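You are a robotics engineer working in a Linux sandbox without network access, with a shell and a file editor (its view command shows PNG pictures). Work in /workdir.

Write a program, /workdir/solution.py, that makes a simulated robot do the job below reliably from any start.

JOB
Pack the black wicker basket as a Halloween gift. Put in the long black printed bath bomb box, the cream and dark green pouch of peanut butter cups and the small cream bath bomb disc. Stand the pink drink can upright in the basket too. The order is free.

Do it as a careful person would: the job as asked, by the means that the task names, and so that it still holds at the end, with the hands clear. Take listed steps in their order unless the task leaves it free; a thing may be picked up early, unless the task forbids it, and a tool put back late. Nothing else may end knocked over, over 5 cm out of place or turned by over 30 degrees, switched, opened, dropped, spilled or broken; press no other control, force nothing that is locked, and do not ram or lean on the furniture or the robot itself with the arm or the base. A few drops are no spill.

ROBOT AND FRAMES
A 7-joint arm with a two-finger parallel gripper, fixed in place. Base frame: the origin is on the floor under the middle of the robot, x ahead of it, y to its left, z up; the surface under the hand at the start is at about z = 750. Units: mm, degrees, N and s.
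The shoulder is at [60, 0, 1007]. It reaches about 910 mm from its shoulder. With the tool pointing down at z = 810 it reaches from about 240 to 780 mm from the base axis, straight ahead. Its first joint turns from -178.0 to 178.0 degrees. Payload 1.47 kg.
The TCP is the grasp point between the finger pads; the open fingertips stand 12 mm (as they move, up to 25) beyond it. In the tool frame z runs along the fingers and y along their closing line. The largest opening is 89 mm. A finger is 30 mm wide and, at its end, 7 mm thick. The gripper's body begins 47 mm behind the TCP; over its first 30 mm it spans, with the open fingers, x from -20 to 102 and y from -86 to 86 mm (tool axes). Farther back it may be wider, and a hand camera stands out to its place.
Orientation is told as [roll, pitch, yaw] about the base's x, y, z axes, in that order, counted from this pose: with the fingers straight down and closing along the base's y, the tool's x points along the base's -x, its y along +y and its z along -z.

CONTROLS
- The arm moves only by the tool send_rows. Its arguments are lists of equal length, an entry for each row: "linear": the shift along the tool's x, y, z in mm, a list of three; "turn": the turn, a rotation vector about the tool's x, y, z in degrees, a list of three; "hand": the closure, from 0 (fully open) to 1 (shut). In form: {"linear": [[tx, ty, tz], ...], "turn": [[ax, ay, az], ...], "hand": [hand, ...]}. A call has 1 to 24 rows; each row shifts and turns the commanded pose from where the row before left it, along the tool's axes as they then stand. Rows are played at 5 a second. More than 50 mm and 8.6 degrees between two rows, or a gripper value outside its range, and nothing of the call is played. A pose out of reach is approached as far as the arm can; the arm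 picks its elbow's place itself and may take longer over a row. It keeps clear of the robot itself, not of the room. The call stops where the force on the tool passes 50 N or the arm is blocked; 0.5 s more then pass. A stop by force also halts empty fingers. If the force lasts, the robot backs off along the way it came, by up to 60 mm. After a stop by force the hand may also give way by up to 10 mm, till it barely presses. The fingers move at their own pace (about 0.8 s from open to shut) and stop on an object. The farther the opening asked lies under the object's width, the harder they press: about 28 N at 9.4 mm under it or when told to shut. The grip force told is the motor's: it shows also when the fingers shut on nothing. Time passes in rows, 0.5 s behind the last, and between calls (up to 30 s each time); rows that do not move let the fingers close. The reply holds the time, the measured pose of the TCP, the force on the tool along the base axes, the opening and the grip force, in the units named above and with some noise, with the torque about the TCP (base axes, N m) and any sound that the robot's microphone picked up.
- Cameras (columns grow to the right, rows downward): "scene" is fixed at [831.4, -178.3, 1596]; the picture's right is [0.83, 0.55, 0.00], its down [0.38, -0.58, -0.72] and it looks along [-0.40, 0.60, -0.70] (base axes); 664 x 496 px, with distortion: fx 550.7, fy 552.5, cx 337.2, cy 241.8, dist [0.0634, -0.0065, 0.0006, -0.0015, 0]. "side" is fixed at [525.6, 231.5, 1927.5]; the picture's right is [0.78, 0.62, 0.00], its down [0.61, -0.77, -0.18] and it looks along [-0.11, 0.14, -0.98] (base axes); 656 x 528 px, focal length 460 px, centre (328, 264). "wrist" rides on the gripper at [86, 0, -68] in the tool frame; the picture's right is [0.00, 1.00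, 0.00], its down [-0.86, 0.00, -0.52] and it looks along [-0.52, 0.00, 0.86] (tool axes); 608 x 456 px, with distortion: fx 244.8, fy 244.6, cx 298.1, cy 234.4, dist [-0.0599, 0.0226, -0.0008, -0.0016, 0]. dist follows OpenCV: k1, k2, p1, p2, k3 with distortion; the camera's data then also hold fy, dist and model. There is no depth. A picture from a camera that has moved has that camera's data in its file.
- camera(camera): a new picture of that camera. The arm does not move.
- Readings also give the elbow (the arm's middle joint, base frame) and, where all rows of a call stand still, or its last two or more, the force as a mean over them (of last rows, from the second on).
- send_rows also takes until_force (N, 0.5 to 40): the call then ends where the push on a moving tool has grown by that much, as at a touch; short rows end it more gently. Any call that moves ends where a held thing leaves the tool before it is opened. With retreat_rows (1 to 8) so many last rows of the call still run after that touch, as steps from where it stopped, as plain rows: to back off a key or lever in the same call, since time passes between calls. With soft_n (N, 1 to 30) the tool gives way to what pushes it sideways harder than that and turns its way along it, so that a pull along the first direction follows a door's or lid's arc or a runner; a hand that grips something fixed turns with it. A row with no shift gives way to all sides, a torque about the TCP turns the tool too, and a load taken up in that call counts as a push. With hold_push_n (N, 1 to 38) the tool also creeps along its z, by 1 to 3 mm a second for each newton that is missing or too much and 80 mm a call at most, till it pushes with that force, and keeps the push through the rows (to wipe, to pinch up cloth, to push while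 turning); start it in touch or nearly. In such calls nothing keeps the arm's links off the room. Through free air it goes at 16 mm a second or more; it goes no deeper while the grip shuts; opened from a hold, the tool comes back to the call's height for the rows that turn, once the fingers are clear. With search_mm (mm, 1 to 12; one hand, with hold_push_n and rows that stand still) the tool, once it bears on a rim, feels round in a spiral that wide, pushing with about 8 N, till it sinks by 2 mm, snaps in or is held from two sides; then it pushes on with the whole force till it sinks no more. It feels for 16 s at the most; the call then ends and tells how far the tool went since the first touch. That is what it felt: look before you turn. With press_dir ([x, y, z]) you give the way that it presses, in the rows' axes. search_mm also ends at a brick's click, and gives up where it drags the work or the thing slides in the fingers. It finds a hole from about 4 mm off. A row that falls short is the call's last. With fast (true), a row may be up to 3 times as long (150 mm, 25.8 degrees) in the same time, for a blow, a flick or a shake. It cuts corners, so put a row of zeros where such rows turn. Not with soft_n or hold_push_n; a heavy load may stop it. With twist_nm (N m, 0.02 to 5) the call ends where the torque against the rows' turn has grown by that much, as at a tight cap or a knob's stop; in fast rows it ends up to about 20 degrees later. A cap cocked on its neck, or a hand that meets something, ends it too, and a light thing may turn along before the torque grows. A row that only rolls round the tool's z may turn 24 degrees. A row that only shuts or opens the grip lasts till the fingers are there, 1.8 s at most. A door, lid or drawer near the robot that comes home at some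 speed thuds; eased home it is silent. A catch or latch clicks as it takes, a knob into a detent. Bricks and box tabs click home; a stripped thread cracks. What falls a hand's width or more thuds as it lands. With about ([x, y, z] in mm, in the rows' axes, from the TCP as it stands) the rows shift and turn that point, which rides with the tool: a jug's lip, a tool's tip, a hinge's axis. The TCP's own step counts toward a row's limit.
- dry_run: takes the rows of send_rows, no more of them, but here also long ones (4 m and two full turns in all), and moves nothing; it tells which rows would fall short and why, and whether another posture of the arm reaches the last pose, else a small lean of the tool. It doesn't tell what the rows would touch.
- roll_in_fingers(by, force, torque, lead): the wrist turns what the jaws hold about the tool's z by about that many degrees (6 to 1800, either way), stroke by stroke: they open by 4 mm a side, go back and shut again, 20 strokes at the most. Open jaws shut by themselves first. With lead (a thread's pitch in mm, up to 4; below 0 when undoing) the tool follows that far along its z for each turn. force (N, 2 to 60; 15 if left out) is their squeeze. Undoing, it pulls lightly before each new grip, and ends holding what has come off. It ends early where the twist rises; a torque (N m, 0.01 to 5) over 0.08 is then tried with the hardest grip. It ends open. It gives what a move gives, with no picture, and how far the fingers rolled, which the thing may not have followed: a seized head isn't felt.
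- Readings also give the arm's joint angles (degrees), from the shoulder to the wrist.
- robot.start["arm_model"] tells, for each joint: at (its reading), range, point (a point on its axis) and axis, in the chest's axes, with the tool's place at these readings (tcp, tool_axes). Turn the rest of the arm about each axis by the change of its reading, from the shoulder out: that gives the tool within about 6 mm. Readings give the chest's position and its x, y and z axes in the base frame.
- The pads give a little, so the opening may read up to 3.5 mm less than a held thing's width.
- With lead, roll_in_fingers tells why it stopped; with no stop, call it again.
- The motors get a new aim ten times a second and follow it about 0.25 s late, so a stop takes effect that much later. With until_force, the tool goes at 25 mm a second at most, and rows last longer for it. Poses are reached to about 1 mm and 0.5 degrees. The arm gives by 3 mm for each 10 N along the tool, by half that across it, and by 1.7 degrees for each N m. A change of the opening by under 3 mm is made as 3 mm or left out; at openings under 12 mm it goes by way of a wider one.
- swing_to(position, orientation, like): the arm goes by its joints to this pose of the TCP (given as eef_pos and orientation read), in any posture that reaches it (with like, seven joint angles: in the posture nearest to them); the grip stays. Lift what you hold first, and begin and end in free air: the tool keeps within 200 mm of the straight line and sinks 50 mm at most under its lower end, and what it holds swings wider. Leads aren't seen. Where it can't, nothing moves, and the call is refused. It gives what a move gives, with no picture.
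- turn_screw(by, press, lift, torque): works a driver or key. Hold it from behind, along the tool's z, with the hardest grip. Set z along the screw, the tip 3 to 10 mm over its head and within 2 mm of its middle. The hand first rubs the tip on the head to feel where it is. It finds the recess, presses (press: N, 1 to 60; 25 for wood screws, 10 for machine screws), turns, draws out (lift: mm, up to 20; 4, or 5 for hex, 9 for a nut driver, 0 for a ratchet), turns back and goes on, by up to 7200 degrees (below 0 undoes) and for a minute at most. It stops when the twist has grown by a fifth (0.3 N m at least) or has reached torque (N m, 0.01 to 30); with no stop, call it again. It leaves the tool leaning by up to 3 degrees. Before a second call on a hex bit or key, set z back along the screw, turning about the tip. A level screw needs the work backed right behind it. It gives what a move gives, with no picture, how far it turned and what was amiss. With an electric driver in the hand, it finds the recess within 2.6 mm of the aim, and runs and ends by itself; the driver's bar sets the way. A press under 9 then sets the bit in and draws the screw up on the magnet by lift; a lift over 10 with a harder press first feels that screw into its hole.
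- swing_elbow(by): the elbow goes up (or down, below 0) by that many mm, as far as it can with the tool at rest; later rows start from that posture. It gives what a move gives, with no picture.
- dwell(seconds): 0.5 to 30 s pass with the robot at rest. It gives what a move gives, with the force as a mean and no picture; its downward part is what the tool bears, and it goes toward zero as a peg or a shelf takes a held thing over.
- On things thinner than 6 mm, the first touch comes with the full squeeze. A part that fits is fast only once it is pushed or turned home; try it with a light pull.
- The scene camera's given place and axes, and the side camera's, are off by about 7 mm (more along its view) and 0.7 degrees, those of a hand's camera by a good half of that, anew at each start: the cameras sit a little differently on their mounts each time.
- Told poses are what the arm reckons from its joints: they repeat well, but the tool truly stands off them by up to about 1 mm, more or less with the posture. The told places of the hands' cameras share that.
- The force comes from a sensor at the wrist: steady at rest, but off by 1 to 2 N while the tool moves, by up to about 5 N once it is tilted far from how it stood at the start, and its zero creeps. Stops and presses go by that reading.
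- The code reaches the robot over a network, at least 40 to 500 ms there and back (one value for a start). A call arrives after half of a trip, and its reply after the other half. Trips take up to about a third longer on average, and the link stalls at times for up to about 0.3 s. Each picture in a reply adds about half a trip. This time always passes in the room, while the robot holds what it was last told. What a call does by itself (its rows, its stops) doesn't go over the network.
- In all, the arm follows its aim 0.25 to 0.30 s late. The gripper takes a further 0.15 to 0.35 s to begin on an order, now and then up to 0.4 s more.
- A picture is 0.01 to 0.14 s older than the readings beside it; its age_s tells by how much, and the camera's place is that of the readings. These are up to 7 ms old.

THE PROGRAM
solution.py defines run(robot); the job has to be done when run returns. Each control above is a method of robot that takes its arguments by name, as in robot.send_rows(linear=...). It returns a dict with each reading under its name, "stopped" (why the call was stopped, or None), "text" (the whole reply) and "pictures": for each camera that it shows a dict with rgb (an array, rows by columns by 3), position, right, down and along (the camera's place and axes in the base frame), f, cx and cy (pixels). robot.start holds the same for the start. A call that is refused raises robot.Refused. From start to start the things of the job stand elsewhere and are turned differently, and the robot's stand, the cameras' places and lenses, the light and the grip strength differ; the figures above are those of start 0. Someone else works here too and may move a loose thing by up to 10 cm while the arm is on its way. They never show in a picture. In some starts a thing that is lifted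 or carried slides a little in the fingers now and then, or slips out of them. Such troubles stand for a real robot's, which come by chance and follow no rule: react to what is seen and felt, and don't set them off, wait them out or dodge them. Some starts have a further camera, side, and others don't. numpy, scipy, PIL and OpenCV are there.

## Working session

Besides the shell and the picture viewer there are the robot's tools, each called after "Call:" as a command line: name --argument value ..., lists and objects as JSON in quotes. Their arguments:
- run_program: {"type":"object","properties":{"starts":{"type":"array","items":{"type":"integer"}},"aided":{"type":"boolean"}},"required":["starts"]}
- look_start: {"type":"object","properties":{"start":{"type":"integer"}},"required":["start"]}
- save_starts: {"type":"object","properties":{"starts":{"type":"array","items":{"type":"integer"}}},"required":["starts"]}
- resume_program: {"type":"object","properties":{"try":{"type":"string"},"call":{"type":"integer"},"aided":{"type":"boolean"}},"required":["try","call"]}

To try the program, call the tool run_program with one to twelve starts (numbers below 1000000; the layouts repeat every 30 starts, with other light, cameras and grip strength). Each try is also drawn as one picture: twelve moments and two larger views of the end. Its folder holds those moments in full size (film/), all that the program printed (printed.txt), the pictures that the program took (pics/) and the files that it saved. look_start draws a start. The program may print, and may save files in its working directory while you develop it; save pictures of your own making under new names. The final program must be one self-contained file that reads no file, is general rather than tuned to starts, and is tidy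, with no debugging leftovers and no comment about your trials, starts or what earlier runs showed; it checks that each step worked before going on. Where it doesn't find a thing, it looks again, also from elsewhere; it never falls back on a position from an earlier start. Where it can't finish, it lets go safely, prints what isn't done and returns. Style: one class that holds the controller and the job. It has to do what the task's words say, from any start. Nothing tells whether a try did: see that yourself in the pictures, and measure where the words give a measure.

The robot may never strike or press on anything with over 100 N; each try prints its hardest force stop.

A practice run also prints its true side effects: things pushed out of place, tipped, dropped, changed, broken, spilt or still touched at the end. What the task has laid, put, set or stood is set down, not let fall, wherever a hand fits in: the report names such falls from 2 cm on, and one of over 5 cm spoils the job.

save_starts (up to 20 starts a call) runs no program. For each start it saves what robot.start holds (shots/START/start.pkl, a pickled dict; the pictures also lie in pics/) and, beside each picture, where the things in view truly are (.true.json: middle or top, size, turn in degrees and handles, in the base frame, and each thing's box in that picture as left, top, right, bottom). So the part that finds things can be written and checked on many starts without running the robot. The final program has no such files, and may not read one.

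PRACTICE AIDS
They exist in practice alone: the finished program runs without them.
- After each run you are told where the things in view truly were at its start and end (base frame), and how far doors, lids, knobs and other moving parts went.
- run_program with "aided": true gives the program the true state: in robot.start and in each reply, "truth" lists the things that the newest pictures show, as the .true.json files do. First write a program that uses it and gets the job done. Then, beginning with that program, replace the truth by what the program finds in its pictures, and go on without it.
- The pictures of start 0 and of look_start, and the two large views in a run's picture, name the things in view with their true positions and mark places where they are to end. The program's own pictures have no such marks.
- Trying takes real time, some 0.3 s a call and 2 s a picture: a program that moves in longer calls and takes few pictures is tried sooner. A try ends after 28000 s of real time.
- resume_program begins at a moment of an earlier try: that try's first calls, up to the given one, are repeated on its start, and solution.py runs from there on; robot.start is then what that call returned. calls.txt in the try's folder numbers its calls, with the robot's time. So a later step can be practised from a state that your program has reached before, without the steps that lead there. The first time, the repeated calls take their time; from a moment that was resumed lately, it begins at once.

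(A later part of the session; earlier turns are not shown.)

```bash
cd /workdir; sed -n 420,800p core.py
```

```text
    def calibrate(self, views):
        """Correct the camera's mount so that features seen in two views have rays that meet."""
        sift, features = cv2.SIFT_create(1500, contrastThreshold=0.02), []
        for view in views:
            points, descriptors = sift.detectAndCompute(cv2.cvtColor(view.rgb, cv2.COLOR_RGB2GRAY),
                                                        view.free.astype(np.uint8))
            rays = np.array([[*p.pt, 1] for p in points]).reshape(-1, 3) @ np.linalg.inv(view.lens).T
            features.append((rays, descriptors))
        pairs = []
        for (i, (rays_i, of_i)), (j, (rays_j, of_j)) in itertools.combinations(enumerate(features), 2):
            if min(len(rays_i), len(rays_j)) > 2:
                pairs += [(i, j, *rays_i[a.queryIdx], *rays_j[a.trainIdx])
                          for a, b in cv2.BFMatcher().knnMatch(of_i, of_j, k=2) if a.distance < 0.7 * b.distance]
        if len(pairs) < 60:
            return
        pairs = np.array(pairs)
        first, second = pairs[:, 0].astype(int), pairs[:, 1].astype(int)
        told_axes, told_eyes = np.array([v.told_axes for v in views]), np.array([v.told_eye for v in views])

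        def misses(mount):
            axes = told_axes @ Rotation.from_rotvec(mount[3:], degrees=True).as_matrix()
            eyes = told_eyes + told_axes @ mount[:3]
            ray_a = np.einsum("nij,nj->ni", axes[first], pairs[:, 2:5])
            ray_b = np.einsum("nij,nj->ni", axes[second], pairs[:, 5:8])
            normal_a, normal_b = (np.cross(eyes[second] - eyes[first], ray) for ray in (ray_a, ray_b))
            spread = np.sqrt(dot(normal_a, normal_a) + dot(normal_b, normal_b))
            return views[0].lens[0, 0] * dot(normal_a, ray_b) / spread

        sound = abs(misses(np.zeros(6))) < 4
        likely_size = np.array([4, 4, 4, 0.4, 0.4, 0.4])
        self.mount = least_squares(lambda mount: np.r_[misses(mount)[sound], 0.3 * mount / likely_size],
                                   np.zeros(6), loss="cauchy", f_scale=0.4).x
        for view in views:
            self.aim(view)

    # ------------------------------------------------------------ finding things

    def evidence(self, view, name, inside):
        """Per pixel, how much it speaks for (up to 1) or against (down to -1) showing the thing."""
        def kernel(mm):
            return round_kernel(int(round(mm * view.lens[0, 0] / max(view.eye[2] - TABLE_Z - 100, 120))))

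        def in_basket(half_u, half_v, height):
            level = rounded_rectangle(half_u, half_v, 15, TABLE_Z + height - self.basket.pos[2])
            return self.mask(view, [level @ self.basket.rot.T + self.basket.pos])

        seen, ground = view.free, view.cloth
        if inside:
            others = [part for t in self.things.values() if t.inside and t.name != name for part in parts_of(t)]
            seen = seen & in_basket(171, 121, RIM_HEIGHT) & ~self.mask(view, others, 4)
            ground = np.maximum(view.cloth, view.dark)
        if name == "basket":
            own, gaps = np.maximum(view.dark, view.orange * cv2.dilate(view.dark, round_kernel(3))), 5
            ground = np.maximum(ground, 0.5)
        elif name == "box" and inside:
            seen = seen & in_basket(150, 100, 6)
            prints = cv2.morphologyEx(np.float32(view.dark < 0.9), cv2.MORPH_TOPHAT, kernel(12)) * seen
            own, gaps = cv2.dilate(prints, kernel(9)), 14
        elif name == "box":
            own, gaps = view.dark, 9
        elif name == "can":
            own, gaps = np.minimum(view.pink + view.cream + 0.6 * view.orange * (not inside), 1), 3
        elif name == "pouch":
            own, gaps = np.minimum(view.cream + view.teal, 1), 6
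        else:
            own, gaps = view.cream, 0
        own = cv2.morphologyEx(own * seen, cv2.MORPH_CLOSE, kernel(gaps))
        if name != "basket" and not inside:
            hull = self.mask(view, parts_of(self.basket), 2)
            seen = seen & ~(hull if name == "box" else hull & (own < 0.5))
        value = np.float32((own - (1 - own) * (0.3 + 0.7 * ground)) * seen)
        return Record(view=view, seen=seen, value=value, smooth=cv2.GaussianBlur(value, (0, 0), 1.5))

    def support(self, clues, thing):
        """The evidence summed over the thing's outlines in all views."""
        total, parts = 0.0, visible_parts(thing)
        for clue in clues:
            outlines = self.outlines(clue.view, parts)
            if not outlines:
                continue
            points = np.concatenate(outlines)[:, 0] // 16
            left, top = np.maximum(points.min(axis=0) - 1, 0)
            right, bottom = np.maximum(points.max(axis=0) + 3, 0)
            window = clue.smooth[top:bottom, left:right]
            if window.size:
                cover = np.zeros(window.shape, np.uint8)
                for outline in outlines:
                    cv2.fillConvexPoly(cover, outline - 16 * np.int32([left, top]), 255, cv2.LINE_AA, 4)
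                total += float(np.vdot(window, cover)) / 255
        return total

    def refine(self, clues, thing, steps=(8, 4, 2, 1)):
        """Shift and turn the thing till its outlines have the best support, and rate the fit."""
        turn_per_mm = 57.3 / np.abs(np.concatenate(SHAPES[thing.name]) @ RESTS[thing.name][thing.rest][0].T)[:, :2].max()
        moves = [(1, 0, 0), (-1, 0, 0), (0, 1, 0), (0, -1, 0)]
        if RESTS[thing.name][thing.rest][2] >= 180:
            moves += [(0, 0, turn_per_mm), (0, 0, -turn_per_mm)]
        best = self.support(clues, thing)
        for step in steps:
            for _ in range(12):
                before = best
                for along, across, yaw in moves:
                    tried = placed(thing.name, thing.rest, thing.pos + thing.frame @ [step * along, step * across, 0],
                                   thing.yaw + step * yaw, thing.inside)
                    score = self.support(clues, tried)
                    if score > best + 0.05:
                        thing, best = tried, score
                if best == before:
                    break
        return self.rate(clues, thing)

    def rate(self, clues, thing):
        """Give the thing a quality: its colour within its outlines, and bare ground just outside them."""
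        within, around = [], []
        for clue in clues:
            view, parts = clue.view, visible_parts(thing)
            pixels_per_mm = view.lens[0, 0] / np.linalg.norm(thing.pos - view.eye)
            ring = (self.mask(view, parts, 2 + int(11 * pixels_per_mm))
                    & ~self.mask(view, parts, 1 + int(2 * pixels_per_mm)))
            cover, value = self.mask(view, parts) & clue.seen, clue.value
            if thing.name == "can":    # its metal lid may look dark
                lid = self.mask(view, [circle(27, 57.5) @ thing.rot.T + thing.pos])
                value = np.where(lid, np.maximum(value, 0.5 - 1.5 * view.cloth), value)
            within.append([layer[cover] for layer in (value, view.pink, view.green, view.cloth)])
            around.append(clue.value[ring & clue.seen])
        within, around = np.concatenate(within, axis=1), np.concatenate(around)
        thing.pixels = within.shape[1]
        thing.fill, thing.pink, thing.green, thing.bare = within.sum(axis=1) / (thing.pixels + 20)
        thing.spill = (around + 1).sum() / (2 * len(around) + 1)
        thing.quality = thing.fill - thing.spill
        return thing

    @staticmethod
    def pink_shade(views, can, end):
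        """How light the pink is round one end (1 or -1) of the can: its shoulder is lighter than its foot."""
        ring = np.concatenate([circle(32, end * z) for z in range(43, 54, 2)])
        points, shades = ring @ can.rot.T + can.pos, [0]
        for view in views:
            facing = dot(ring * [1, 1, 0] @ can.rot.T, unit(view.eye - points)) > 12
            q = (points[facing] - view.eye) @ view.project.T
            pixels = np.round(q[:, :2] / np.maximum(q[:, 2:], 10)).astype(int)
            at = tuple(pixels[((pixels >= 0) & (pixels < view.free.shape[::-1])).all(axis=1)].T[::-1])
            shades += list(view.rgb[at][view.free[at] & (view.pink[at] > 0.5), 1])
        return np.median(shades)

    def search(self, views, name, inside):
        """Fits of the thing at its most likely places, on the table or in the basket, best first."""
        clues = [self.evidence(view, name, inside) for view in views]
        region = self.table & (MAP_RADIUS < 1000)
        if name != "basket":
            u, v = self.basket_coordinates(self.basket)
            within = (abs(u) < 160) & (abs(v) < 110)
            region = within if inside else region & ~within
        fits = []
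        for rest, (_, height, period) in RESTS[name].items():
            z = (BASKET_FLOOR_Z if inside else TABLE_Z) + height
            votes = sum(self.on_map(clue.view, clue.value, z) for clue in clues)
            voters = sum(self.on_map(clue.view, clue.seen.astype(np.float32), z) for clue in clues)
            votes = (votes / (voters + 0.5)).astype(np.float32)
            yaws = np.arange(0, min(period, 180), 15)
            matches = np.array([cv2.filter2D(votes, -1, self.footprint_kernel(name, rest, yaw)) for yaw in yaws])
            match = np.where(region, matches.max(axis=0), -9)
            for _ in range(4):
                row, column = np.unravel_index(match.argmax(), match.shape)
                xy, yaw = (MAP_X[row, column], MAP_Y[row, column]), yaws[matches[:, row, column].argmax()]
                fits += [self.refine(clues, placed(name, rest, xy, yaw + flip, inside))
                         for flip in range(0, max(period, 180), 180)]
                match[np.hypot(MAP_X - xy[0], MAP_Y - xy[1]) < 70] = -9
        return sorted(fits, key=lambda fit: -fit.quality)

    @staticmethod
    def footprint_kernel(name, rest, yaw):
        """A filter that answers to the thing's footprint standing out from its surroundings."""
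        points = np.concatenate(parts_of(placed(name, rest, (0, 0), yaw)))[:, :2] / CELL
        half = int(np.abs(points).max()) + 6
        inner = np.zeros((2 * half + 1, 2 * half + 1), np.uint8)
        cv2.fillConvexPoly(inner, cv2.convexHull(np.round(points + half).astype(np.int32)), 1)
        ring = cv2.dilate(inner, round_kernel(5)) - cv2.dilate(inner, round_kernel(1))
        return (inner / inner.sum() - 0.6 * ring / ring.sum()).astype(np.float32)

    @staticmethod
    def basket_coordinates(basket):
        x, y = MAP_X - basket.pos[0], MAP_Y - basket.pos[1]
        return x * basket.frame[0, 0] + y * basket.frame[1, 0], x * basket.frame[0, 1] + y * basket.frame[1, 1]

    def cloth_cells(self, views):
        cells = sum(self.on_map(view, (view.cloth > 0.5) * view.free * np.float32(1), TABLE_Z) for view in views)
        return cv2.morphologyEx((cells > 0.5).astype(np.uint8), cv2.MORPH_OPEN, round_kernel(4)) > 0

    def map_table(self, views):
        table = np.zeros(MAP_X.shape, np.uint8)
        cloth = cv2.findNonZero(self.cloth_cells(views).astype(np.uint8))
        if cloth is not None:
            cv2.fillConvexPoly(table, cv2.convexHull(cloth), 1)
        self.table = table > 0

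    def map_clutter(self, views):
        """Heights of whatever else is on the table: columns that no view sees the cloth through."""
        known = [part for thing in (self.basket, *self.things.values()) for part in parts_of(thing)]
        known += [corners((u - 8, u + 8), (-62, 62), (60, HANDLE_HEIGHT - 70)) @ self.basket.rot.T + self.basket.pos
                  for u in (-180, 180)]
        verdicts = []
        for view in views:
            cloth = cv2.morphologyEx((view.cloth > 0.6).astype(np.uint8), cv2.MORPH_OPEN, round_kernel(2))
            verdicts.append((1 + cloth) * (view.free & ~self.mask(view, known, 4)).astype(np.uint8))
        standing = cv2.erode(self.table.astype(np.uint8), round_kernel(4)) > 0
        self.clutter = np.zeros(MAP_X.shape, np.float32)
        for z in np.arange(TABLE_Z + 10, TABLE_Z + 380, 10):
            standing &= np.max([self.on_map(view, verdict, z, cv2.INTER_NEAREST)
                                for view, verdict in zip(views, verdicts)], axis=0) == 1
            standing = cv2.morphologyEx(standing.astype(np.uint8), cv2.MORPH_OPEN, round_kernel(1)) > 0
            self.clutter[standing] = z + 10

    @staticmethod
    def belief(fit, expected):
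        """The fit's quality, less what speaks against it: its colours, lying, being far off or far from expected."""
        near = 0 if expected is None else ramp(np.hypot(*(fit.pos - expected)[:2]), 300, 130)
        belief = fit.quality + 0.12 * near - 0.2 * ramp(np.hypot(*(fit.pos - SHOULDER)[:2]), 860, 1000)
        if fit.rest == "lying":
            belief -= 0.32 - 0.2 * near
        if fit.name == "can":
            belief -= ramp(fit.pink, 0.5, 0.7) + 0.5 * ramp(fit.pink, 0.1, 0)
        if fit.name == "pouch":
            belief -= ramp(fit.green, 0.25, 0.5)
        return belief

    def find(self, name, table_views, basket_views=()):
        """The most believable fit of the thing on the table or in the basket, or None."""
        fits = self.search(table_views, name, False)
        if name in self.handled:
            fits += self.search(basket_views, name, True)
        best = max(fits, key=lambda fit: self.belief(fit, self.last_seen.get(name)))
        if self.belief(best, self.last_seen.get(name)) < 0.25:
            return None
        self.last_seen[name] = best.pos
        if (name, best.rest) == ("can", "lying"):
            views = basket_views if best.inside else table_views
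            if self.pink_shade(views, best, 1) < self.pink_shade(views, best, -1):
                return self.refit(views, placed(name, "lying", best.pos, best.yaw + 180, best.inside))
        return best

    def refit(self, views, thing):
        return self.refine([self.evidence(view, thing.name, thing.inside) for view in views], thing, (4, 2, 1))

    def survey(self, offset):
        """Look over the whole table, and find the basket, the things and the clutter."""
        edge = np.where(self.table, MAP_RADIUS, np.inf).argmin()
        middle = bearing((MAP_X.flat[edge], MAP_Y.flat[edge]) if self.table.any() else self.pos) + offset
        views, self.scene_views = [], []
        for azimuth, *rest in SURVEY:
            self.swing(*viewpoint(middle + azimuth, *rest))
            views.append(self.look())
            if abs(azimuth) >= 60:
                self.scene_views.append(self.look_at_scene())
        if self.mount is None:
            self.calibrate(views)
        self.map_table(views)
        basket = self.find("basket", views)
        if basket is None:
            raise Setback("the basket was not found")
        self.set_basket(basket)
        basket_views = self.inspect() if self.handled else ()
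        self.things = {name: thing for name, thing in self.things.items() if thing.inside}
        for name in ("pouch", "can", "disc", "box"):
            if name not in self.things:
                fit = self.find(name, views, basket_views)
                if fit:
                    self.things[name] = fit
        self.map_clutter(views)

    def inspect(self):
        """Look into the basket from both ends; forget a new thing that is not in it, and a can that does not stand."""
        views = []
        for side in (-1, 1):
            spot = self.basket.pos + self.basket.frame @ [-40 * side, 0, 0]
            self.swing(*viewpoint(bearing(spot), np.hypot(*(spot - SHOULDER)[:2]), TRAVEL_Z, 15, 90 * side))
            if self.closure:
                self.open_to(FULL_OPENING)
            views.append(self.look())
        self.set_basket(self.refit(views, self.basket))
        for name, thing in list(self.things.items()):
            if thing.inside and (name == "can" or name not in self.confirmed):
                fit = self.refit(views, thing)
                if name == "can":
                    fit = max([fit] + self.search(views, name, True), key=lambda fit: self.belief(fit, thing.pos))
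                    sound = fit.rest == "standing" and self.belief(fit, thing.pos) >= 0.25
                else:
                    sound = fit.fill >= 0.2 or (name != "pouch" and fit.pixels < 150)
                if sound:
                    self.confirmed.add(name)
                else:
                    del self.things[name]
        return views

    def check_unmoved(self, things):
        """Make sure that the scene camera sees no more cloth within the things' outlines than it did in the survey."""
        views = [self.look_at_scene()] + self.scene_views
        cloths = [cv2.morphologyEx(np.uint8(view.cloth > 0.5), cv2.MORPH_OPEN, round_kernel(2)) for view in views]
        for thing in things:
            outline = self.mask(views[0], parts_of(thing))
            now, *before = (cloth[outline].sum() / (outline.sum() + 1) for cloth in cloths)
            if now > max(before) + (0.04 if thing.name == "basket" else 0.3):
                raise Setback(f"the {TITLES[thing.name]} has been moved")

    def set_basket(self, fit):
        """Take the basket's new pose, with its y axis away from the robot; its contents go along."""
        old = self.basket
        flip = 180 if dot(fit.frame[:, 1], fit.pos - SHOULDER if old is None else old.frame[:, 1]) < 0 else 0
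        self.basket = new = placed("basket", "standing", fit.pos, fit.yaw + flip)
        for name, thing in self.things.items():
            if thing.inside:
                xy = new.pos + new.frame @ old.frame.T @ (thing.pos - old.pos)
                self.things[name] = placed(name, thing.rest, xy, thing.yaw + new.yaw - old.yaw, True)

    # ------------------------------------------------------------ planning

    def map_room(self, without):
        """For each layer, how far each cell is from whatever reaches up into that layer."""
        heights = self.clutter.copy()
        u, v = np.abs(self.basket_coordinates(self.basket))
        wall = np.maximum.reduce([u - 158, v - 108, (u + v - 256) * 0.7])
        walled = (u < 187) & (v < 137) & (wall > -2)
        heights[(u < 187) & (v < 137)] = 0
        heights[walled] = TABLE_Z + RIM_HEIGHT * ramp(wall[walled], -4, 11)
        heights[(abs(u - 180) < 11) & (v < 62)] = TABLE_Z + HANDLE_HEIGHT
        for name, thing in self.things.items():
            if name != without:
                points = self.skins[name] @ thing.rot.T + thing.pos
                tops = np.zeros(heights.shape, np.float32)
                np.maximum.at(tops, tuple(to_cells(points).T[::-1]), points[:, 2])
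                heights = np.maximum(heights, cv2.morphologyEx(tops, cv2.MORPH_CLOSE, np.ones((5, 5))))
        layers = [cv2.distanceTransform(np.uint8(heights < TABLE_Z + LEVEL * (k - 1)), cv2.DIST_L2, 5)
                  for k in range(LEVELS)]
        self.room_map = np.uint8(CELL * (np.clip(layers, 0.5, 25) - 0.5))

    def room_cells(self, points):
        """The points' places in the flattened room map."""
        cells = to_cells(points).clip(60, np.array(MAP_SIZE) - 61)
        layer = ((points[..., 2] - TABLE_Z) / LEVEL).astype(np.int32).clip(1, LEVELS - 1)
        return (layer * MAP_SIZE[1] + cells[..., 1]) * MAP_SIZE[0] + cells[..., 0]

    def room(self, points):
        """The least sideways distance from the points to an obstacle."""
        return float(self.room_map.ravel()[self.room_cells(points)].min())

    def hand_skin(self, opening):
        if opening not in self.hand_skins:
            self.hand_skins[opening] = np.r_[skin(HAND_BODY, 16), skin(finger_parts(opening), 9)]
        return self.hand_skins[opening]

    def arm_room(self, path, opening):
        """The room for the hand, the wrist and the forearm's underside along a path."""
        wrist = posture(*path)[1]
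        forearm = np.concatenate([(SHOULDER + wrist * [share, share, 1])[:, None] + circle(45, -45 + 100 * (1 - share))
                                  for share in (1, 0.85, 0.7)], axis=1)
        return min(self.room(swept(self.hand_skin(opening), path)), self.room(forearm))

    def grips(self, thing):
        """The reachable grips on the thing that leave room for the open hand, cheapest first."""
        deeper = min(8 * self.handled["pouch"], 22) * (thing.name == "pouch")    # its top sags once it has been gripped
        found = []
        for kind in GRIPS.get((thing.name, thing.rest), ()):
            for tilt in kind.tilts:
                tilted = turn("y", tilt) @ HAND_DOWN
                height = max(kind.height - deeper, kind.top + 7 - (np.concatenate(HAND_BODY) @ tilted[2]).min(),
                             3 - (np.concatenate(finger_parts(kind.width)) @ tilted[2]).min())
                if height > kind.height + kind.slack:
                    continue
                yaw, lean, skew, along = np.array(list(itertools.product(kind.yaws, kind.leans, kind.skews, kind.along))).T
                square = thing.frame @ turn("z", yaw[:, None]) @ tilted
                rot = thing.frame @ turn("xz", np.c_[lean, yaw + skew]) @ tilted
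                offset = np.outer(along, thing.frame[:, 0]) + (thing.ground + height - thing.pos[2]) * UP
                pos = thing.pos + offset
                cost = (0.5 * abs(tilt) + 2 * abs(lean) + abs(skew) + 15 * ((lean != 0) | (skew != 0))
                        + 0.6 * abs(along) + height - kind.height + deeper + 0.1 * abs(posture(pos, rot)[0][:, 6])
                        + 200 * (thing.name == "can" and kind.ends == "lying"))
                for k in np.flatnonzero(reachable(pos, rot) & reachable(pos - 50 * rot[..., 2], rot)):
                    hold = Record(name=thing.name, width=kind.width, rest=kind.ends, rot=square[k].T @ thing.rot,
                                  pos=-square[k].T @ offset[k], lean=rot[k].T @ square[k])
                    found.append(Record(cost=cost[k], pos=pos[k], rot=rot[k], opening=kind.opening, hold=hold,
```

```bash
cd /workdir; sed -n 800,1203p core.py
```

```text
                    found.append(Record(cost=cost[k], pos=pos[k], rot=rot[k], opening=kind.opening, hold=hold,
                                        tilt=tilt, lean=lean[k] + skew[k]))
        return sorted(found, key=lambda grip: grip.cost)

    @staticmethod
    def approach(pos, rot):
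        """The path from the travelling height to a grip; its last five poses run along the fingers."""
        rots = np.tile(rot, (5, 1, 1))
        last = drawn_in(pos - np.outer([100, 75, 50, 25, 0], rot[:, 2]), rots), rots
        return joined(backward(upward(last[0][0], rot, TRAVEL_Z)), last)

    def slot(self, name):
        u, v, yaw = SLOTS[name]
        return placed(name, "standing", self.basket.pos + self.basket.frame @ [u, v, 0], self.basket.yaw + yaw, True)

    def packed(self, name):
        thing = self.things.get(name)
        return thing is not None and thing.inside and (name != "can" or thing.rest == "standing")

    def places(self, hold, inside):
        """The best spots for the held thing in the basket or on the table, at different turns, cheapest first."""
        name, rooms, found = hold.name, self.room_map.ravel(), []
        unclaimed = np.ones(MAP_X.shape, np.uint8)
        for other in SLOTS:
            if other != name and not self.packed(other):
                cv2.fillConvexPoly(unclaimed, cv2.convexHull(to_cells(np.concatenate(parts_of(self.slot(other))))), 0)
        to_claims = CELL * cv2.distanceTransform(unclaimed, cv2.DIST_L2, 5).clip(0, 9).ravel()
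        u, v = np.abs(self.basket_coordinates(self.basket))
        if inside:
            wish, wanted, spots = self.slot(name), 20, np.flatnonzero((u < 150) & (v < 100))
            spins = range(0, 360, 15) if name in ("disc", "can") else (0, 180, -9, 171, 9, 189)
        else:
            wish, wanted, spins = placed(name, "standing", self.last_seen[name], 0), 90, range(0, 360, 20)
            spots = np.flatnonzero((cv2.erode(np.uint8(self.table), round_kernel(30)) > 0) & ((u > 200) | (v > 150))
                                   & (MAP_RADIUS < 720) & (MAP_X % 20 == 0) & (MAP_Y % 20 == 0))
        column, row = to_cells(wish.pos)
        home = row * MAP_SIZE[0] + column
        moves = (spots - home)[:, None]
        shifts = np.c_[MAP_X.flat[spots] - MAP_X.flat[home], MAP_Y.flat[spots] - MAP_Y.flat[home], 0 * spots]
        for spin in spins:
            target = placed(name, hold.rest, wish.pos, wish.yaw + spin, inside)
            rot = target.rot @ hold.rot.T
            pos = target.pos - rot @ hold.pos
            own = np.unique(self.room_cells(self.skins[name] @ target.rot.T + target.pos))
            cost = (0.2 * np.linalg.norm(shifts, axis=1) + squeeze(rooms[moves + own].min(axis=1), wanted)
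                    + squeeze(to_claims[moves + np.unique(own % MAP_X.size)].min(axis=1) + 1, 14))
            kept = np.argsort(cost)[:500]
            cost, poses = cost[kept], [(pos, rot)]
            if name == "can" and hold.rest == "lying":
                poses.append((target.pos + target.frame @ RAISING_GRIP[0], target.frame @ RAISING_GRIP[1]))
            for at, axes in poses:
                hand = np.unique(self.room_cells(self.hand_skin(self.release_opening(hold)) @ axes.T + at))
                tool = at + shifts[kept], np.tile(axes, (len(kept), 1, 1))
                cost += (squeeze(rooms[moves[kept] + hand].min(axis=1), 0.65 * wanted)
                         + np.where(reachable(*tool), 0.1 * abs(posture(*tool)[0][:, 6]), np.inf))
            if np.isfinite(cost).any():
                shift = shifts[kept[cost.argmin()]]
                found.append(Record(cost=cost.min(), pos=pos + shift, rot=rot,
                                    thing=placed(name, hold.rest, target.pos + shift, target.yaw, inside)))
        return sorted(found, key=lambda place: place.cost)[:4]

    @staticmethod
    def release_opening(hold):
        """The pouch springs back and follows the fingers, so they open fully for it."""
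        return FULL_OPENING if hold.name == "pouch" else hold.width + 14

    def carry(self, pos, rot, hold, place):
        """The cheapest way up, across and down from a tool pose to a place; None if there is none."""
        load = self.skins[hold.name] @ hold.rot.T + hold.pos
        gap = CARRY_GAP + 12 * (hold.name == "pouch")
        lowest = max(pos[2], place.pos[2] + gap + (RIM_HEIGHT + 8 if place.thing.inside else 20))
        best = Record(cost=np.inf)
        for long_way in (False, True):
            for extra in range(0, 130, 16):
                cost = 0.15 * extra + 20 * long_way
                if cost >= best.cost:
                    break
                up, down = upward(pos, rot, lowest + extra), backward(upward(place.pos, place.rot, lowest + extra))
                over = across((up[0][-1], rot), (down[0][0], place.rot), long_way)
                whole = joined(up, over, down)
                if not reachable(*whole).all() or np.abs(np.diff(posture(*whole)[0], axis=0)).max() > 40:
                    break
                cost += (squeeze(self.room(swept(load, over) - gap * UP), 30)
                         + squeeze(self.room(swept(load, down)), 8)
                         + squeeze(self.room(swept(np.r_[load, load @ hold.lean.T], up)[min(2, len(up[0]) - 1):]) + 2, 14))
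                if cost < best.cost:
                    cost += squeeze(self.arm_room(whole, hold.width), 8)
                if cost < best.cost:
                    best = Record(cost=cost, up=up, over=over, down=down, place=place, gap=gap)
        return best

    def kept_low(self, carry, hold):
        """The carry's way up and across, rising only where something is in the way: what slips then falls less."""
        load = self.skins[hold.name] @ hold.rot.T + hold.pos
        (up, _), (over, rots) = carry.up, carry.over
        drops = np.zeros(len(over))
        for k in range(len(over)):
            for drop in np.arange(10, (drops[k - 1] if k else over[0, 2] - up[0, 2] - CARRY_GAP) + 1, 10):
                step = over[k:k + 2] - drop * UP, rots[k:k + 2]
                sagged = swept(load, step) - (CARRY_GAP - LEVEL) * UP
                if (sagged[..., 2].min() < TABLE_Z or self.room(sagged - (carry.gap - CARRY_GAP) * UP) < 30
                        or self.arm_room(step, hold.width) < 30 or not reachable(*step).all()):
                    break
                drops[k] = drop
        below = up[:, 2] < over[0, 2] - drops[0] - 5
        levels = np.c_[np.r_[drops[0], drops[:-1]], np.r_[drops[:-1], 0]].ravel()
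        return joined((up[below], carry.up[1][below]),
                      (over.repeat(2, axis=0) - np.outer(levels, UP), rots.repeat(2, axis=0)))

    def plan_carry(self, pos, rot, hold, places, limit=np.inf):
        best = None
        for place in places:
            if place.cost >= limit - 10:
                break
            carry = self.carry(pos, rot, hold, place)
            if place.cost + carry.cost < limit:
                best, limit = carry, place.cost + carry.cost
                best.cost = limit
        return best

    def plan_grip(self, thing, inside):
        """The cheapest grip on the thing with which it can also be carried and set down."""
        best, limit, places = None, np.inf, {}
        for grip in self.grips(thing):
            if grip.cost >= limit - 20:
                break
            if inside and thing.name == "can" and grip.hold.rest == "lying":
                continue
            grip.room = self.arm_room(self.approach(grip.pos, grip.rot), grip.opening)
            cost = grip.cost + squeeze(grip.room, 24)
            if cost >= limit - 20:
                continue
            kind = (grip.hold.width, *np.round(grip.hold.pos), *np.round(grip.hold.rot[:, 2], 2))
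            if kind not in places:
                places[kind] = self.places(grip.hold, inside)
            carry = self.plan_carry(grip.pos, grip.rot, grip.hold, places[kind], limit - cost)
            if carry:
                best, limit = grip, cost + carry.cost
                best.total, best.carry, best.pick, best.inside = limit, carry, cost, inside
        return best

    def plan_tipping(self, box):
        """The best pose for pressing on a long edge of the lying box, to tip it up over that edge."""
        best, limit = None, np.inf
        for side, lean, tilt, along in itertools.product((0, 180), (10, 20), (0, -12, 12, -24, 24), (0, -40, 40)):
            frame = box.frame @ turn("z", side)
            rot = frame @ turn("y", tilt) @ turn("x", -lean) @ turn("z", -90) @ HAND_DOWN
            tips = np.concatenate(finger_parts(TIPPING_OPENING)) @ rot.T
            edge = tips[np.argmin(tips @ (frame[:, 1] + UP))]
            pos = box.pos + frame @ [along, 42, 20] - edge
            path = joined(self.approach(pos, rot), (pos + TIPPING_ARC @ frame.T, np.tile(rot, (len(TIPPING_ARC), 1, 1))))
            stood = placed("box", "standing", box.pos + 65 * frame[:, 1], box.yaw)
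            if not reachable(*path).all() or not self.table[tuple(to_cells(box.pos + 130 * frame[:, 1])[::-1])]:
                continue
            room = min(self.arm_room(path, TIPPING_OPENING), self.room(self.skins["box"] @ stood.rot.T + stood.pos))
            cost = 2 * lean + 2 * abs(tilt) + 0.5 * abs(along) + squeeze(room, 40)
            if cost < limit:
                best, limit = Record(pos=pos, rot=rot, opening=TIPPING_OPENING, room=room, side=side, hold=None), cost
        return best

    def plan(self, thing):
        """How to get the thing into the basket or, failing that, into a better pose on the table."""
        self.map_room(thing.name)
        if (thing.name, thing.rest) == ("box", "lying"):
            return self.plan_tipping(thing)
        return self.plan_grip(thing, inside=True) or self.plan_grip(thing, inside=False)

    def choose(self):
        """The next thing to pack and its grip; a neighbour that hems it in goes first."""
        first, *others = [self.things[name] for name in SLOTS if name in self.things and not self.packed(name)]
        grip = self.plan(first)
        for other in sorted(others, key=lambda thing: np.linalg.norm(thing.pos - first.pos)):
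            if grip is None or (grip.room < 16 and np.linalg.norm(other.pos - first.pos) < 170):
                other_grip = self.plan(other)
                if other_grip:
                    return other, other_grip
        if grip is None:
            raise Setback(f"there is no way to grip and carry the {TITLES[first.name]}")
        return first, grip

    # ------------------------------------------------------------ moving

    def note(self, reply):
        self.reply = reply
        self.pos = np.array(reply["eef_pos"], float)
        self.rot = turn("xyz", reply["orientation"]) @ HAND_DOWN
        self.opening = float(np.clip(reply["opening"], 0, FULL_OPENING))
        return reply

    def follow(self, path, step=40, **guard):
        """Move through the path's poses; returns why the move was stopped, or None."""
        rows, pos, rot = [], self.pos, self.rot
        for goal, goal_rot in zip(*path):
            swing = Rotation.from_matrix(rot.T @ goal_rot).as_rotvec(degrees=True)
            count = int(np.ceil(max(np.linalg.norm(goal - pos) / step, np.linalg.norm(swing) / 8) - 1e-6))
            for k in range(count):
                axes = rot @ Rotation.from_rotvec(swing * k / count, degrees=True).as_matrix()
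                rows.append(((axes.T @ (goal - pos) / count).tolist(), (swing / count).tolist()))
            pos, rot = goal, goal_rot
        for first in range(0, len(rows), 24):
            linear, turns = map(list, zip(*rows[first:first + 24]))
            self.note(self.robot.send_rows(linear=linear, turn=turns, hand=[self.closure] * len(linear), **guard))
            if self.reply["stopped"]:
                return self.reply["stopped"]
        if np.linalg.norm(self.pos - pos) > 8:
            raise Setback("the arm fell short of a pose")
        return None

    def travel(self, path, **options):
        """Follow a path on which nothing should be touched or lost."""
        stop = self.follow(path, **options)
        if stop:
            raise Setback(stop)

    def swing(self, pos, rot):
        """Bring the empty hand to a pose high above the table."""
        if self.pos[2] < TRAVEL_Z - 10:
            self.travel(upward(self.pos, self.rot, TRAVEL_Z))
        angles = Rotation.from_matrix(rot @ HAND_DOWN).as_euler("xyz", degrees=True)
        try:
            self.note(self.robot.swing_to(position=pos.tolist(), orientation=angles.tolist(),
                                          like=posture(pos, rot)[0].tolist()))
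        except self.robot.Refused:
            ways = [across((self.pos, self.rot), (pos, rot), long_way) for long_way in (False, True)]
            self.travel(min(ways, key=lambda way: np.abs(posture(*way)[0][:, 6]).max()))
        if self.reply["stopped"]:
            raise Setback(self.reply["stopped"])

    def open_to(self, opening):
        self.closure = 1 - opening / FULL_OPENING
        for _ in range(3):
            if not self.note(self.robot.send_rows(linear=[[0, 0, 0]], turn=[[0, 0, 0]], hand=[self.closure]))["stopped"]:
                break

    def load(self):
        """The downward force on the resting tool."""
        return -self.note(self.robot.dwell(seconds=0.6))["mean force"][2]

    # ------------------------------------------------------------ the job

    def holding(self):
        return self.held is not None and self.opening > 0.5 and abs(self.opening - self.held.width) < 7

    def recheck(self, thing):
        """The thing's pose as the hand's camera sees it now, provided that it is still about there."""
        fit = self.refit([self.look()], thing)
        along, sideways, _ = thing.frame.T @ (fit.pos - thing.pos)
        is_long = thing.name in ("box", "pouch")
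        if (abs(along) > (35 if is_long else 14) or abs(sideways) > 14 or fit.bare > 0.3
                or abs(fit.yaw - thing.yaw) > (12 if is_long else 25)):
            raise Setback(f"the {TITLES[thing.name]} is not where it was")
        xy = thing.pos + thing.frame @ [0 if is_long else along, sideways, 0]
        return placed(thing.name, thing.rest, xy, fit.yaw, thing.inside)

    def draw_near(self, thing, grip):
        """Bring the open hand over the thing and look; returns the thing as seen, and the path to the grip on it."""
        path = self.approach(grip.pos, grip.rot)
        self.swing(path[0][0], grip.rot)
        self.open_to(grip.opening)
        self.travel(part_of(path, 0, -4))
        seen = self.recheck(thing)
        spin = seen.frame @ thing.frame.T
        return seen, self.approach(seen.pos + spin @ (grip.pos - thing.pos), spin @ grip.rot)

    def tip_up(self, box, grip):
        """The lying box is too wide for the fingers: press on its edge and pull it over till it stands."""
        box, path = self.draw_near(box, grip)
        pos, rot = path[0][-1], path[1][-1]
        self.travel(joined(part_of(path, -5, -1), ([pos + 8 * UP], [rot])), until_force=5)
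        self.recheck(box)
        self.idle_looks = 0
        if self.follow(([pos - 7 * UP], [rot]), step=1, until_force=5):
            arc = self.pos + TIPPING_ARC @ (box.frame @ turn("z", grip.side)).T
            self.follow((arc[:-1], [rot] * len(arc)))
            self.follow((arc[-1:], [rot]), step=5)

    def pick_up(self, thing, grip):
        """Come down on the thing, looking on the way, and close the fingers on it."""
        seen, path = self.draw_near(thing, grip)
        try:
            self.travel(part_of(path, -5, -2), until_force=5)
            self.recheck(seen)
            self.travel(part_of(path, -2, None), until_force=5)
            if self.rate([self.evidence(self.look(), seen.name, seen.inside)], seen).bare > 0.35:
                raise Setback(f"the {TITLES[thing.name]} is not between the fingers")
            self.check_unmoved([self.basket] + [t for t in self.things.values() if not t.inside and t is not thing])
            self.held = grip.hold
            self.handled[thing.name] += 1
            self.idle_looks = 0
            del self.things[thing.name]
            self.open_to(0)
            if not self.holding():
                self.open_to(grip.opening)
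                self.held = None
                raise Setback(f"the fingers did not close on the {TITLES[thing.name]}")
        except Setback:
            self.follow(([path[0][-5]], [path[1][-5]]), step=15)
            raise

    def put_down(self, inside):
        """Carry the held thing into the basket or to a free spot on the table, and let go of it there."""
        hold, title = self.held, TITLES[self.held.name]
        carry = self.plan_carry(self.pos, self.rot, hold, self.places(hold, inside))
        if carry is None:
            raise Setback(f"there is no way to set the {title} down")
        path = self.kept_low(carry, hold)
        self.travel(part_of(path, 0, 2), step=13)
        self.travel(part_of(path, 2, None), step=28)
        if not self.holding():
            raise Setback(f"the {title} has left the fingers")
        if inside:
            self.check_unmoved([self.basket])
        laden = self.load()
        self.lower(carry)
        self.things[hold.name], self.last_seen[hold.name] = carry.place.thing, carry.place.thing.pos
        self.let_go(laden)

    def let_go(self, laden):
        """Open and rise. The pouch's seal can catch on a finger; if its weight stays there, dip the hand to unhook it."""
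        hold, pos, rot = self.held, self.pos, self.rot
        self.open_to(self.release_opening(hold))
        self.held = None
        for dip in (0, 15, 30, 45, 45):
            self.travel(upward(self.pos, rot, pos[2] + 50), step=13)
            if hold.name != "pouch" or self.load() < laden - 1.3:
                break
            self.follow(([pos - dip * UP], [rot]), step=5, until_force=6)

    def lower(self, carry):
        """Lower the held thing till it rests. A touch that comes early counts only if it comes again."""
        place, touch = carry.place, np.inf
        high = carry.down[0][:, 2] > place.pos[2] + 40
        stop = self.follow((carry.down[0][high], carry.down[1][high]), until_force=5)
        for _ in range(6):
            if stop and "left the tool" in stop:
                raise Setback(stop)
            below = carry.down[0][:, 2] < self.pos[2] - 5
            stop = self.follow(joined((carry.down[0][below], carry.down[1][below]),
                                      ([place.pos - 10 * UP], [place.rot])), step=3, until_force=3)
            if self.pos[2] < place.pos[2] + 4 or abs(self.pos[2] - touch) < 2.5:
                break
            touch = self.pos[2]
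        if self.pos[2] > place.pos[2] + 42 or not self.holding():
            raise Setback(f"the {TITLES[self.held.name]} did not come to rest where it should")

    def recover(self):
        """After a setback: stand what is still in the hand on the table, and open the hand."""
        if self.held:
            self.note(self.robot.dwell(seconds=1))
            self.last_seen[self.held.name] = self.pos
            if self.holding():
                try:
                    self.put_down(inside=False)
                except (Setback, self.robot.Refused):
                    if self.holding():
                        self.follow(([self.pos * [1, 1, 0] + TABLE_Z * UP], [self.rot]), until_force=4)
                        self.open_to(self.release_opening(self.held))
            self.held = None
        if self.pos[2] < TRAVEL_Z - 10:
            self.follow(upward(self.pos, self.rot, TRAVEL_Z), step=20)
        self.open_to(FULL_OPENING)

    def pack_found(self):
        """Pack every thing whose place is known, checking the basket after each."""
        while not all(self.packed(name) for name in self.things):
            thing, grip = self.choose()
            self.map_room(thing.name)
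            if grip.hold is None:
                self.tip_up(thing, grip)
                raise Setback(f"the {TITLES[thing.name]} had to be tipped up first")
            self.pick_up(thing, grip)
            self.put_down(grip.inside)
            if not grip.inside:
                raise Setback(f"the {TITLES[thing.name]} had to be set down for another grip")
            known = list(self.things)
            self.inspect()
            for name in known:
                if name not in self.things:
                    raise Setback(f"the {TITLES[name]} is not seen where it was put")

    def pack(self):
        """Do the job; after each setback, look afresh. Give up when three looks in a row lead to no grip."""
        self.map_table([self.make_view(camera, self.robot.start) for camera in self.robot.start["pictures"]])
        for attempt in range(14):
            self.idle_looks += 1
            try:
                self.survey((0, 8, -8)[attempt % 3])
                self.pack_found()
                missing = [TITLES[name] for name in SLOTS if name not in self.things]
                if not missing:
                    print("The basket is packed.")
                    return
                raise Setback("not found: " + ", ".join(missing))
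            except (Setback, self.robot.Refused) as setback:
                print(f"Setback: {setback}.")
                with contextlib.suppress(Setback, self.robot.Refused):
                    self.recover()
            if self.idle_looks >= 3:
                break
        print("Not packed:", ", ".join(TITLES[name] for name in SLOTS if not self.packed(name)))


def run(robot):
    BasketPacker(robot).pack()
```

```bash
cd /workdir; cat tail.py; cat mk.sh key.sh; cat e2.py; cat t_plan2.py; cat off.py; ls
```

```text
# ================= development logging (not part of the final program)
import pickle, time, traceback
np.set_printoptions(precision=1, suppress=True, linewidth=220)
TRUE = dict(disc='bath bomb disc', can='drink can', box='black bath bomb box', pouch='pouch of peanut butter cups', basket='boo basket')
RESUMED = ['can', 'box', 'disc', 'pouch']
class Spy:
    def __init__(s, r):
        s.r = r; s.Refused = r.Refused; s.start = r.start; s.th = {}; s.f = open('log.txt', 'w'); s.n = 0; s.t = 0; s.p = None; s.see(r.start); s.views = []
    def log(s, *a): print('[%d %.0fs]' % (s.n, s.t), *a, file=s.f, flush=True)
    def see(s, r):
        s.t = r.get('t', s.t); s.p = r.get('eef_pos', s.p)
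        for t in r.get('truth', []):
            o = s.th.get(t['name'])
            if o and 'centre' in t and not any(w in t['name'] for w in ('tag', 'flap', 'wrapped', 'candy', 'spider', 'socks')) and t['name'] != getattr(s, 'busy', None) and np.linalg.norm(np.subtract(o['centre'], t['centre'])) > 5:
                s.log('MOVED', t['name'], o['centre'], o.get('yaw'), '->', t['centre'], t.get('yaw'), t.get('tilt'), 'tcp', s.p)
            s.th[t['name']] = t
    def __getattr__(s, k):
        if k == 'busy': raise AttributeError
        def f(**kw):
            s.n += 1
            r = getattr(s.r, k)(**kw); s.see(r)
            if r.get('stopped'): s.log('STOP', k, r['stopped'].replace('the force on the tool changed by as much as was asked', 'FORCE').split(';')[0][10:], r.get('eef_pos'), r.get('force'), 'open', r.get('opening'))
            if 'heard' in r.get('text', ''): s.log('SOUND', r['text'][r['text'].index('heard') - 20:][:80].replace(chr(10), ' '))
            return r
        return f
class Dev(BasketPacker):
    def err(s, f):
        t = s.robot.th.get(TRUE[f.name]); o = '%s %s%s %s y%.0f q%.2f-%.2f bare%.2f px%d' % (f.name, f.rest[0], ' in' if f.inside else '', np.round(f.pos[:2]), f.yaw, f.fill, f.spill, f.bare, f.pixels)
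        if f.name == 'can': o += ' pink%.2f' % f.pink
        if f.name == 'pouch': o += ' green%.2f' % f.green
        if t: o += ' ERR %s yaw %s tilt %s z %s' % ((f.pos[:2] - t['centre'][:2]) @ f.frame[:2, :2], None if 'yaw' not in t else round(wrap(f.yaw - t['yaw'], 180)), t.get('tilt'), t['centre'][2])
        return o
    def look(s):
        v = super().look(); s.robot.views.append(dict(n=s.robot.n, pos=s.pos, rot=s.rot, opening=s.opening, held=s.held, mount=s.mount, things=dict(s.things), basket=s.basket, truth=dict(s.robot.th), reply={k: v for k, v in s.reply.items() if k not in ('pictures', 'truth')}))
        return v
    def search(s, views, name, inside):
        F = super().search(views, name, inside); s.cands = getattr(s, 'cands', []) + F; return F
    def find(s, name, *views):
        s.cands = []; e = s.last_seen.get(name); f = super().find(name, *views); C = sorted(s.cands, key=lambda c: -s.belief(c, e)); b = C[0]
        o = [c for c in C if c.rest != b.rest or np.linalg.norm(c.pos - b.pos) > 60][:1]
        s.robot.log('find' if f else 'NOTFOUND', s.err(b), 'belief %.2f' % s.belief(b, e), *['next %.2f %s %s' % (s.belief(c, e), c.rest, c.pos[:2]) for c in o]); return f
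    def rate(s, clues, thing):
        f = super().rate(clues, thing)
        if traceback.extract_stack()[-2].name == 'pick_up': s.robot.log('last', s.err(f))
        return f
    def refine(s, clues, thing, steps=(8, 4, 2, 1)):
        f = super().refine(clues, thing, steps)
        if steps[0] != 8: s.robot.log('refit', len(clues), s.err(f), 'shift %.0f turn %.0f' % (np.linalg.norm(f.pos - thing.pos), f.yaw - thing.yaw))
        return f
    def choose(s):
        t0 = time.time(); s.robot.busy = None; t, g = super().choose()
        if g.hold is None: s.robot.log('PLAN tip', g.side, g.room, np.round(g.rot[:, 2], 2)); s.robot.busy = TRUE['box']; return t, g
        s.robot.log('PLAN', 'uv', (s.basket.frame.T @ (g.carry.place.thing.pos - s.basket.pos))[:2], t.name, t.rest, 'in' if g.inside else 'TABLE', g.hold.rest[0], 'tilt', g.tilt, 'lean', g.lean, 'w', g.hold.width, 'room', g.room, 'cost %.0f %.0f' % (g.cost, g.total), 'j', np.round(posture(g.pos, g.rot)[0]), '%.0fs' % (time.time() - t0))
        return t, g
    def state(s):
        o = 'tcp %s open %.1f gf %.0f j %s' % (s.pos, s.opening, s.reply['grasp_force'], np.round(s.reply['joint angles']))
        t = s.robot.th.get(getattr(s.robot, 'busy', None))
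        if t: o += ' | at %s tilt %s' % (t['centre'], t.get('tilt'))
        if t and s.held: o += ' slide %s' % (s.rot.T @ (t['centre'] - s.pos) - s.held.pos)
        return o
    def lower(s, carry):
        s.robot.log('lower', s.state()); super().lower(carry)
    def inspect(s):
        if getattr(s, 'aimed', None) == 'pouch': s.robot.log('after', s.state(), s.reply['force'])
        return super().inspect()
    def kept_low(s, carry, hold):
        p = super().kept_low(carry, hold); z = np.round(p[0][:, 2] - p[0][0, 2]); d = np.linalg.norm(np.diff(p[0][:, :2], axis=0), axis=1)
        s.robot.log('LOW', *['%d:%d' % (h, d[z[1:] == h].sum()) for h in np.unique(z) if d[z[1:] == h].sum() > 10]); return p
    def check_unmoved(s, things):
        v = s.look_at_scene(); s.look_at_scene = lambda: v; V = [v] + s.scene_views
        C = [cv2.morphologyEx(np.uint8(x.cloth > 0.5), cv2.MORPH_OPEN, round_kernel(2)) for x in V]
        s.robot.log('unmoved', *['%s %s' % (t.name, ' '.join('%.3f' % (c[m].sum() / (m.sum() + 1)) for c in C)) for t in things for m in [s.mask(v, parts_of(t))]])
        try: super().check_unmoved(things)
        finally: del s.look_at_scene
    def open_to(s, opening):
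        if opening == 0 and getattr(s, 'aimed', None): s.robot.busy = TRUE[s.aimed]
        super().open_to(opening)
        if opening == 0 or s.held: s.robot.log('open_to', opening, s.state())
    def pink_shade(s, views, can, end):
        v = super().pink_shade(views, can, end); s.robot.log('shade', end, round(can.yaw), v); return v
    def load(s):
        v = super().load(); s.robot.log('load %.1f' % v, s.pos[2]); return v
    def pick_up(s, thing, grip):
        s.aimed = thing.name; return super().pick_up(thing, grip)
def run(robot):
    spy = Spy(robot); d = Dev(spy); t0 = time.time()
    if robot.start.get('t', 0) > 1: d.handled.update(RESUMED); spy.start = spy.camera(camera='scene')
    import builtins
    globals()['print'] = lambda *a, **k: builtins.print(*a, **k) if k else (spy.log('PRINT', *a), builtins.print(*[str(x)[:90] for x in a]))
    try: d.pack()
    except Exception: spy.log(traceback.format_exc()); builtins.print(traceback.format_exc()[-300:])
    spy.log('END real %.0f' % (time.time() - t0))
    plain = lambda o: {k: plain(v) for k, v in o.items()} if isinstance(o, dict) else o
    pickle.dump(spy.views, open('views.pkl', 'wb'))
    if d.clutter is not None: cv2.imwrite('clutter.png', np.clip((d.clutter - 750) * .7, 0, 255).astype(np.uint8)[::-1])
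cat core.py tail.py > solution.py
for d in "$@"; do echo "== $d"; grep -E "MOVED|PRINT|NOTFOUND|SOUND|left the|Error|Trace|PLAN|END" $d/log.txt | cut -c1-170; done

VARIANT = dict(lean=0, skew=25, dz=2, off=5)
def run(robot):
    spy = Spy(robot); d = Dev(spy); T = spy.th; N = spy.busy = TRUE['pouch']; opn = lambda o: BasketPacker.open_to(d, o); V = Record(**VARIANT)
    def go(pos, rot, **k): return d.follow((drawn_in(np.array([pos]), rot[None]), [rot]), **k)
    out = []
    def st(tag):
        L = BasketPacker.load(d)
        out.append('%s o%.1f L%.1f b%.0f' % (tag, d.opening, L, (sq @ (r0.T if tag == 'closed' else d.rot.T) @ (d.pos - T[N]['centre']))[2] if 0 else d.pos[2] - T[N]['centre'][2])); return L
    try:
        t = T[N]; F = turn('z', t['yaw']); p = np.array(t['centre']) * [1, 1, 0] + (TABLE_Z + 177 + V.dz) * UP
        for tilt in range(30, 46, 5):
            opts = [(F @ turn('xz', [a * V.lean, y + b * V.skew]) @ turn('y', c * tilt) @ HAND_DOWN, F @ turn('z', y + b * V.skew) @ turn('y', c * tilt) @ HAND_DOWN)
                    for y in (0, 180) for a in (1, -1) for b in (1, -1) for c in ((1, -1) if tilt < 12 else (1,))]
            shifted = lambda r: p + V.off * F[:, 1]; opts = [o for o in opts if reachable(shifted(o[0]), o[0])]
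            if opts: break
        else: VARIANT['lean'] += 4; return run(robot)
        out.append('tilt %d %s' % (tilt, VARIANT))
        r0, sq = min(opts, key=lambda o: np.linalg.norm(posture(p, o[0])[1]) + 0.05 * abs(posture(p, o[0])[0][6]))
        p = shifted(r0); path = backward(upward(p, r0, TRAVEL_Z)); d.swing(path[0][0], r0); d.travel(part_of(path, 0, -3)); d.travel(part_of(path, -3, None), until_force=5); spy.camera(camera='wrist')
        opn(0); st('closed'); spy.camera(camera='wrist')
        inward = -unit((p - SHOULDER) * [1, 1, 0]); go(p + 45 * UP, r0, step=13); st('lift')
        q = p + 90 * inward; go(q + 150 * UP, sq, step=28); st('high'); spy.dwell(seconds=6); go(q + 230 * UP, sq, step=28); go(q + 150 * UP, sq, step=28); go(p + 60 * UP, sq, step=14); st('back')
        q = d.pos.copy(); d.follow(([q * [1, 1, 0] + 917 * UP], [sq]), step=3, until_force=3); st('down'); opn(89); go(d.pos + 50 * UP, sq, step=13); L = st('up')
        spy.log('RES', 'HOOK' if L > 1.2 else 'free', *out)
    except Exception as e: spy.log('RES FAIL', repr(e)[:60], *out)
from off import *
import os
def scene(d):
    f='cache/'+os.path.basename(d)+'.pkl'; b,M=load(d); T=M[9]['truth']
    P=lambda n:placed(n,'standing',T[NAMES[n]]['centre'],T[NAMES[n]]['yaw'])
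    b.set_basket(P('basket'))
    for n in SLOTS: b.things[n]=P(n); b.last_seen[n]=b.things[n].pos
    if not os.path.exists(f):
        b.mount=M[-1]['mount']; V=[view(b,m) for m in M[:10]]; b.map_table(V); b.map_clutter(V); pickle.dump((b.table,b.clutter),open(f,'wb'))
    b.table,b.clutter=pickle.load(open(f,'rb')); return b
if __name__=='__main__':
  for d in sys.argv[1:]:
    b=scene(d); out=d[14:]
    for _ in SLOTS:
        t0=time.time()
        try: t,g=b.choose(); n=t.name
        except Setback as e: out+=' | '+str(e); break
        b.map_room(n); p=b.kept_low(g.carry,g.hold); z=np.round(p[0][:,2]-p[0][0,2]); dd=np.linalg.norm(np.diff(p[0][:,:2],axis=0),axis=1)
        out+=' | %s c%.0f r%.0f t%d l%d '%(n,g.total,g.room,g.tilt,g.lean)+','.join('%d:%d'%(h,dd[z[1:]==h].sum()) for h in np.unique(z) if dd[z[1:]==h].sum()>10)+' %.0fs'%(time.time()-t0)
        b.things[n]=g.carry.place.thing
    print(out,flush=True)
import sys,time,importlib
from lib import *
import core
from core import *
from mont import mont
TRUE=NAMES
class Fake: pass
def load(d):
    M=pickle.load(open(d+'/views.pkl','rb')); F=sorted(glob.glob(d+'/pics/*wrist.png'))[-len(M):]
    assert len(M)==len(F),(d,len(M),len(F))
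    for m,f in zip(M,F): m['file']=f
    r=Fake(); r.start=M[0]['reply']; return BasketPacker(r),M
def view(b,m,mount='run'):
    b.note(m['reply']); b.held=m['held']; p=loadpic(m['file']); b.robot.camera=lambda camera:{'pictures':{'wrist':p}}
    if not isinstance(mount,str): b.mount=mount
    return b.look()
def true(m,n):
    t=m['truth'][NAMES[n]]; return t
cache
calib.pkl
calib.py
colstat.py
core.py
core_v0.py
core_v1.py
core_v2.py
core_v3.py
e1.py
e2.py
exp_base.py
exp_box.py
exp_lie.py
exp_pouch.py
f.sh
fitshape.py
geo.py
hullshape.py
key.sh
lib.py
mk.sh
mont.py
off.py
pic.py
pics
runs
sets.py
shots
solution.py
start0
summ.py
t_10.py
t_can.py
t_close.py
t_col.py
t_exp.py
t_find.py
t_lie.py
t_ov.py
t_perc.py
t_plan.py
t_plan2.py
t_pouch.py
t_raise.py
t_raise2.py
t_rec.py
t_top.py
tail.py
v
```

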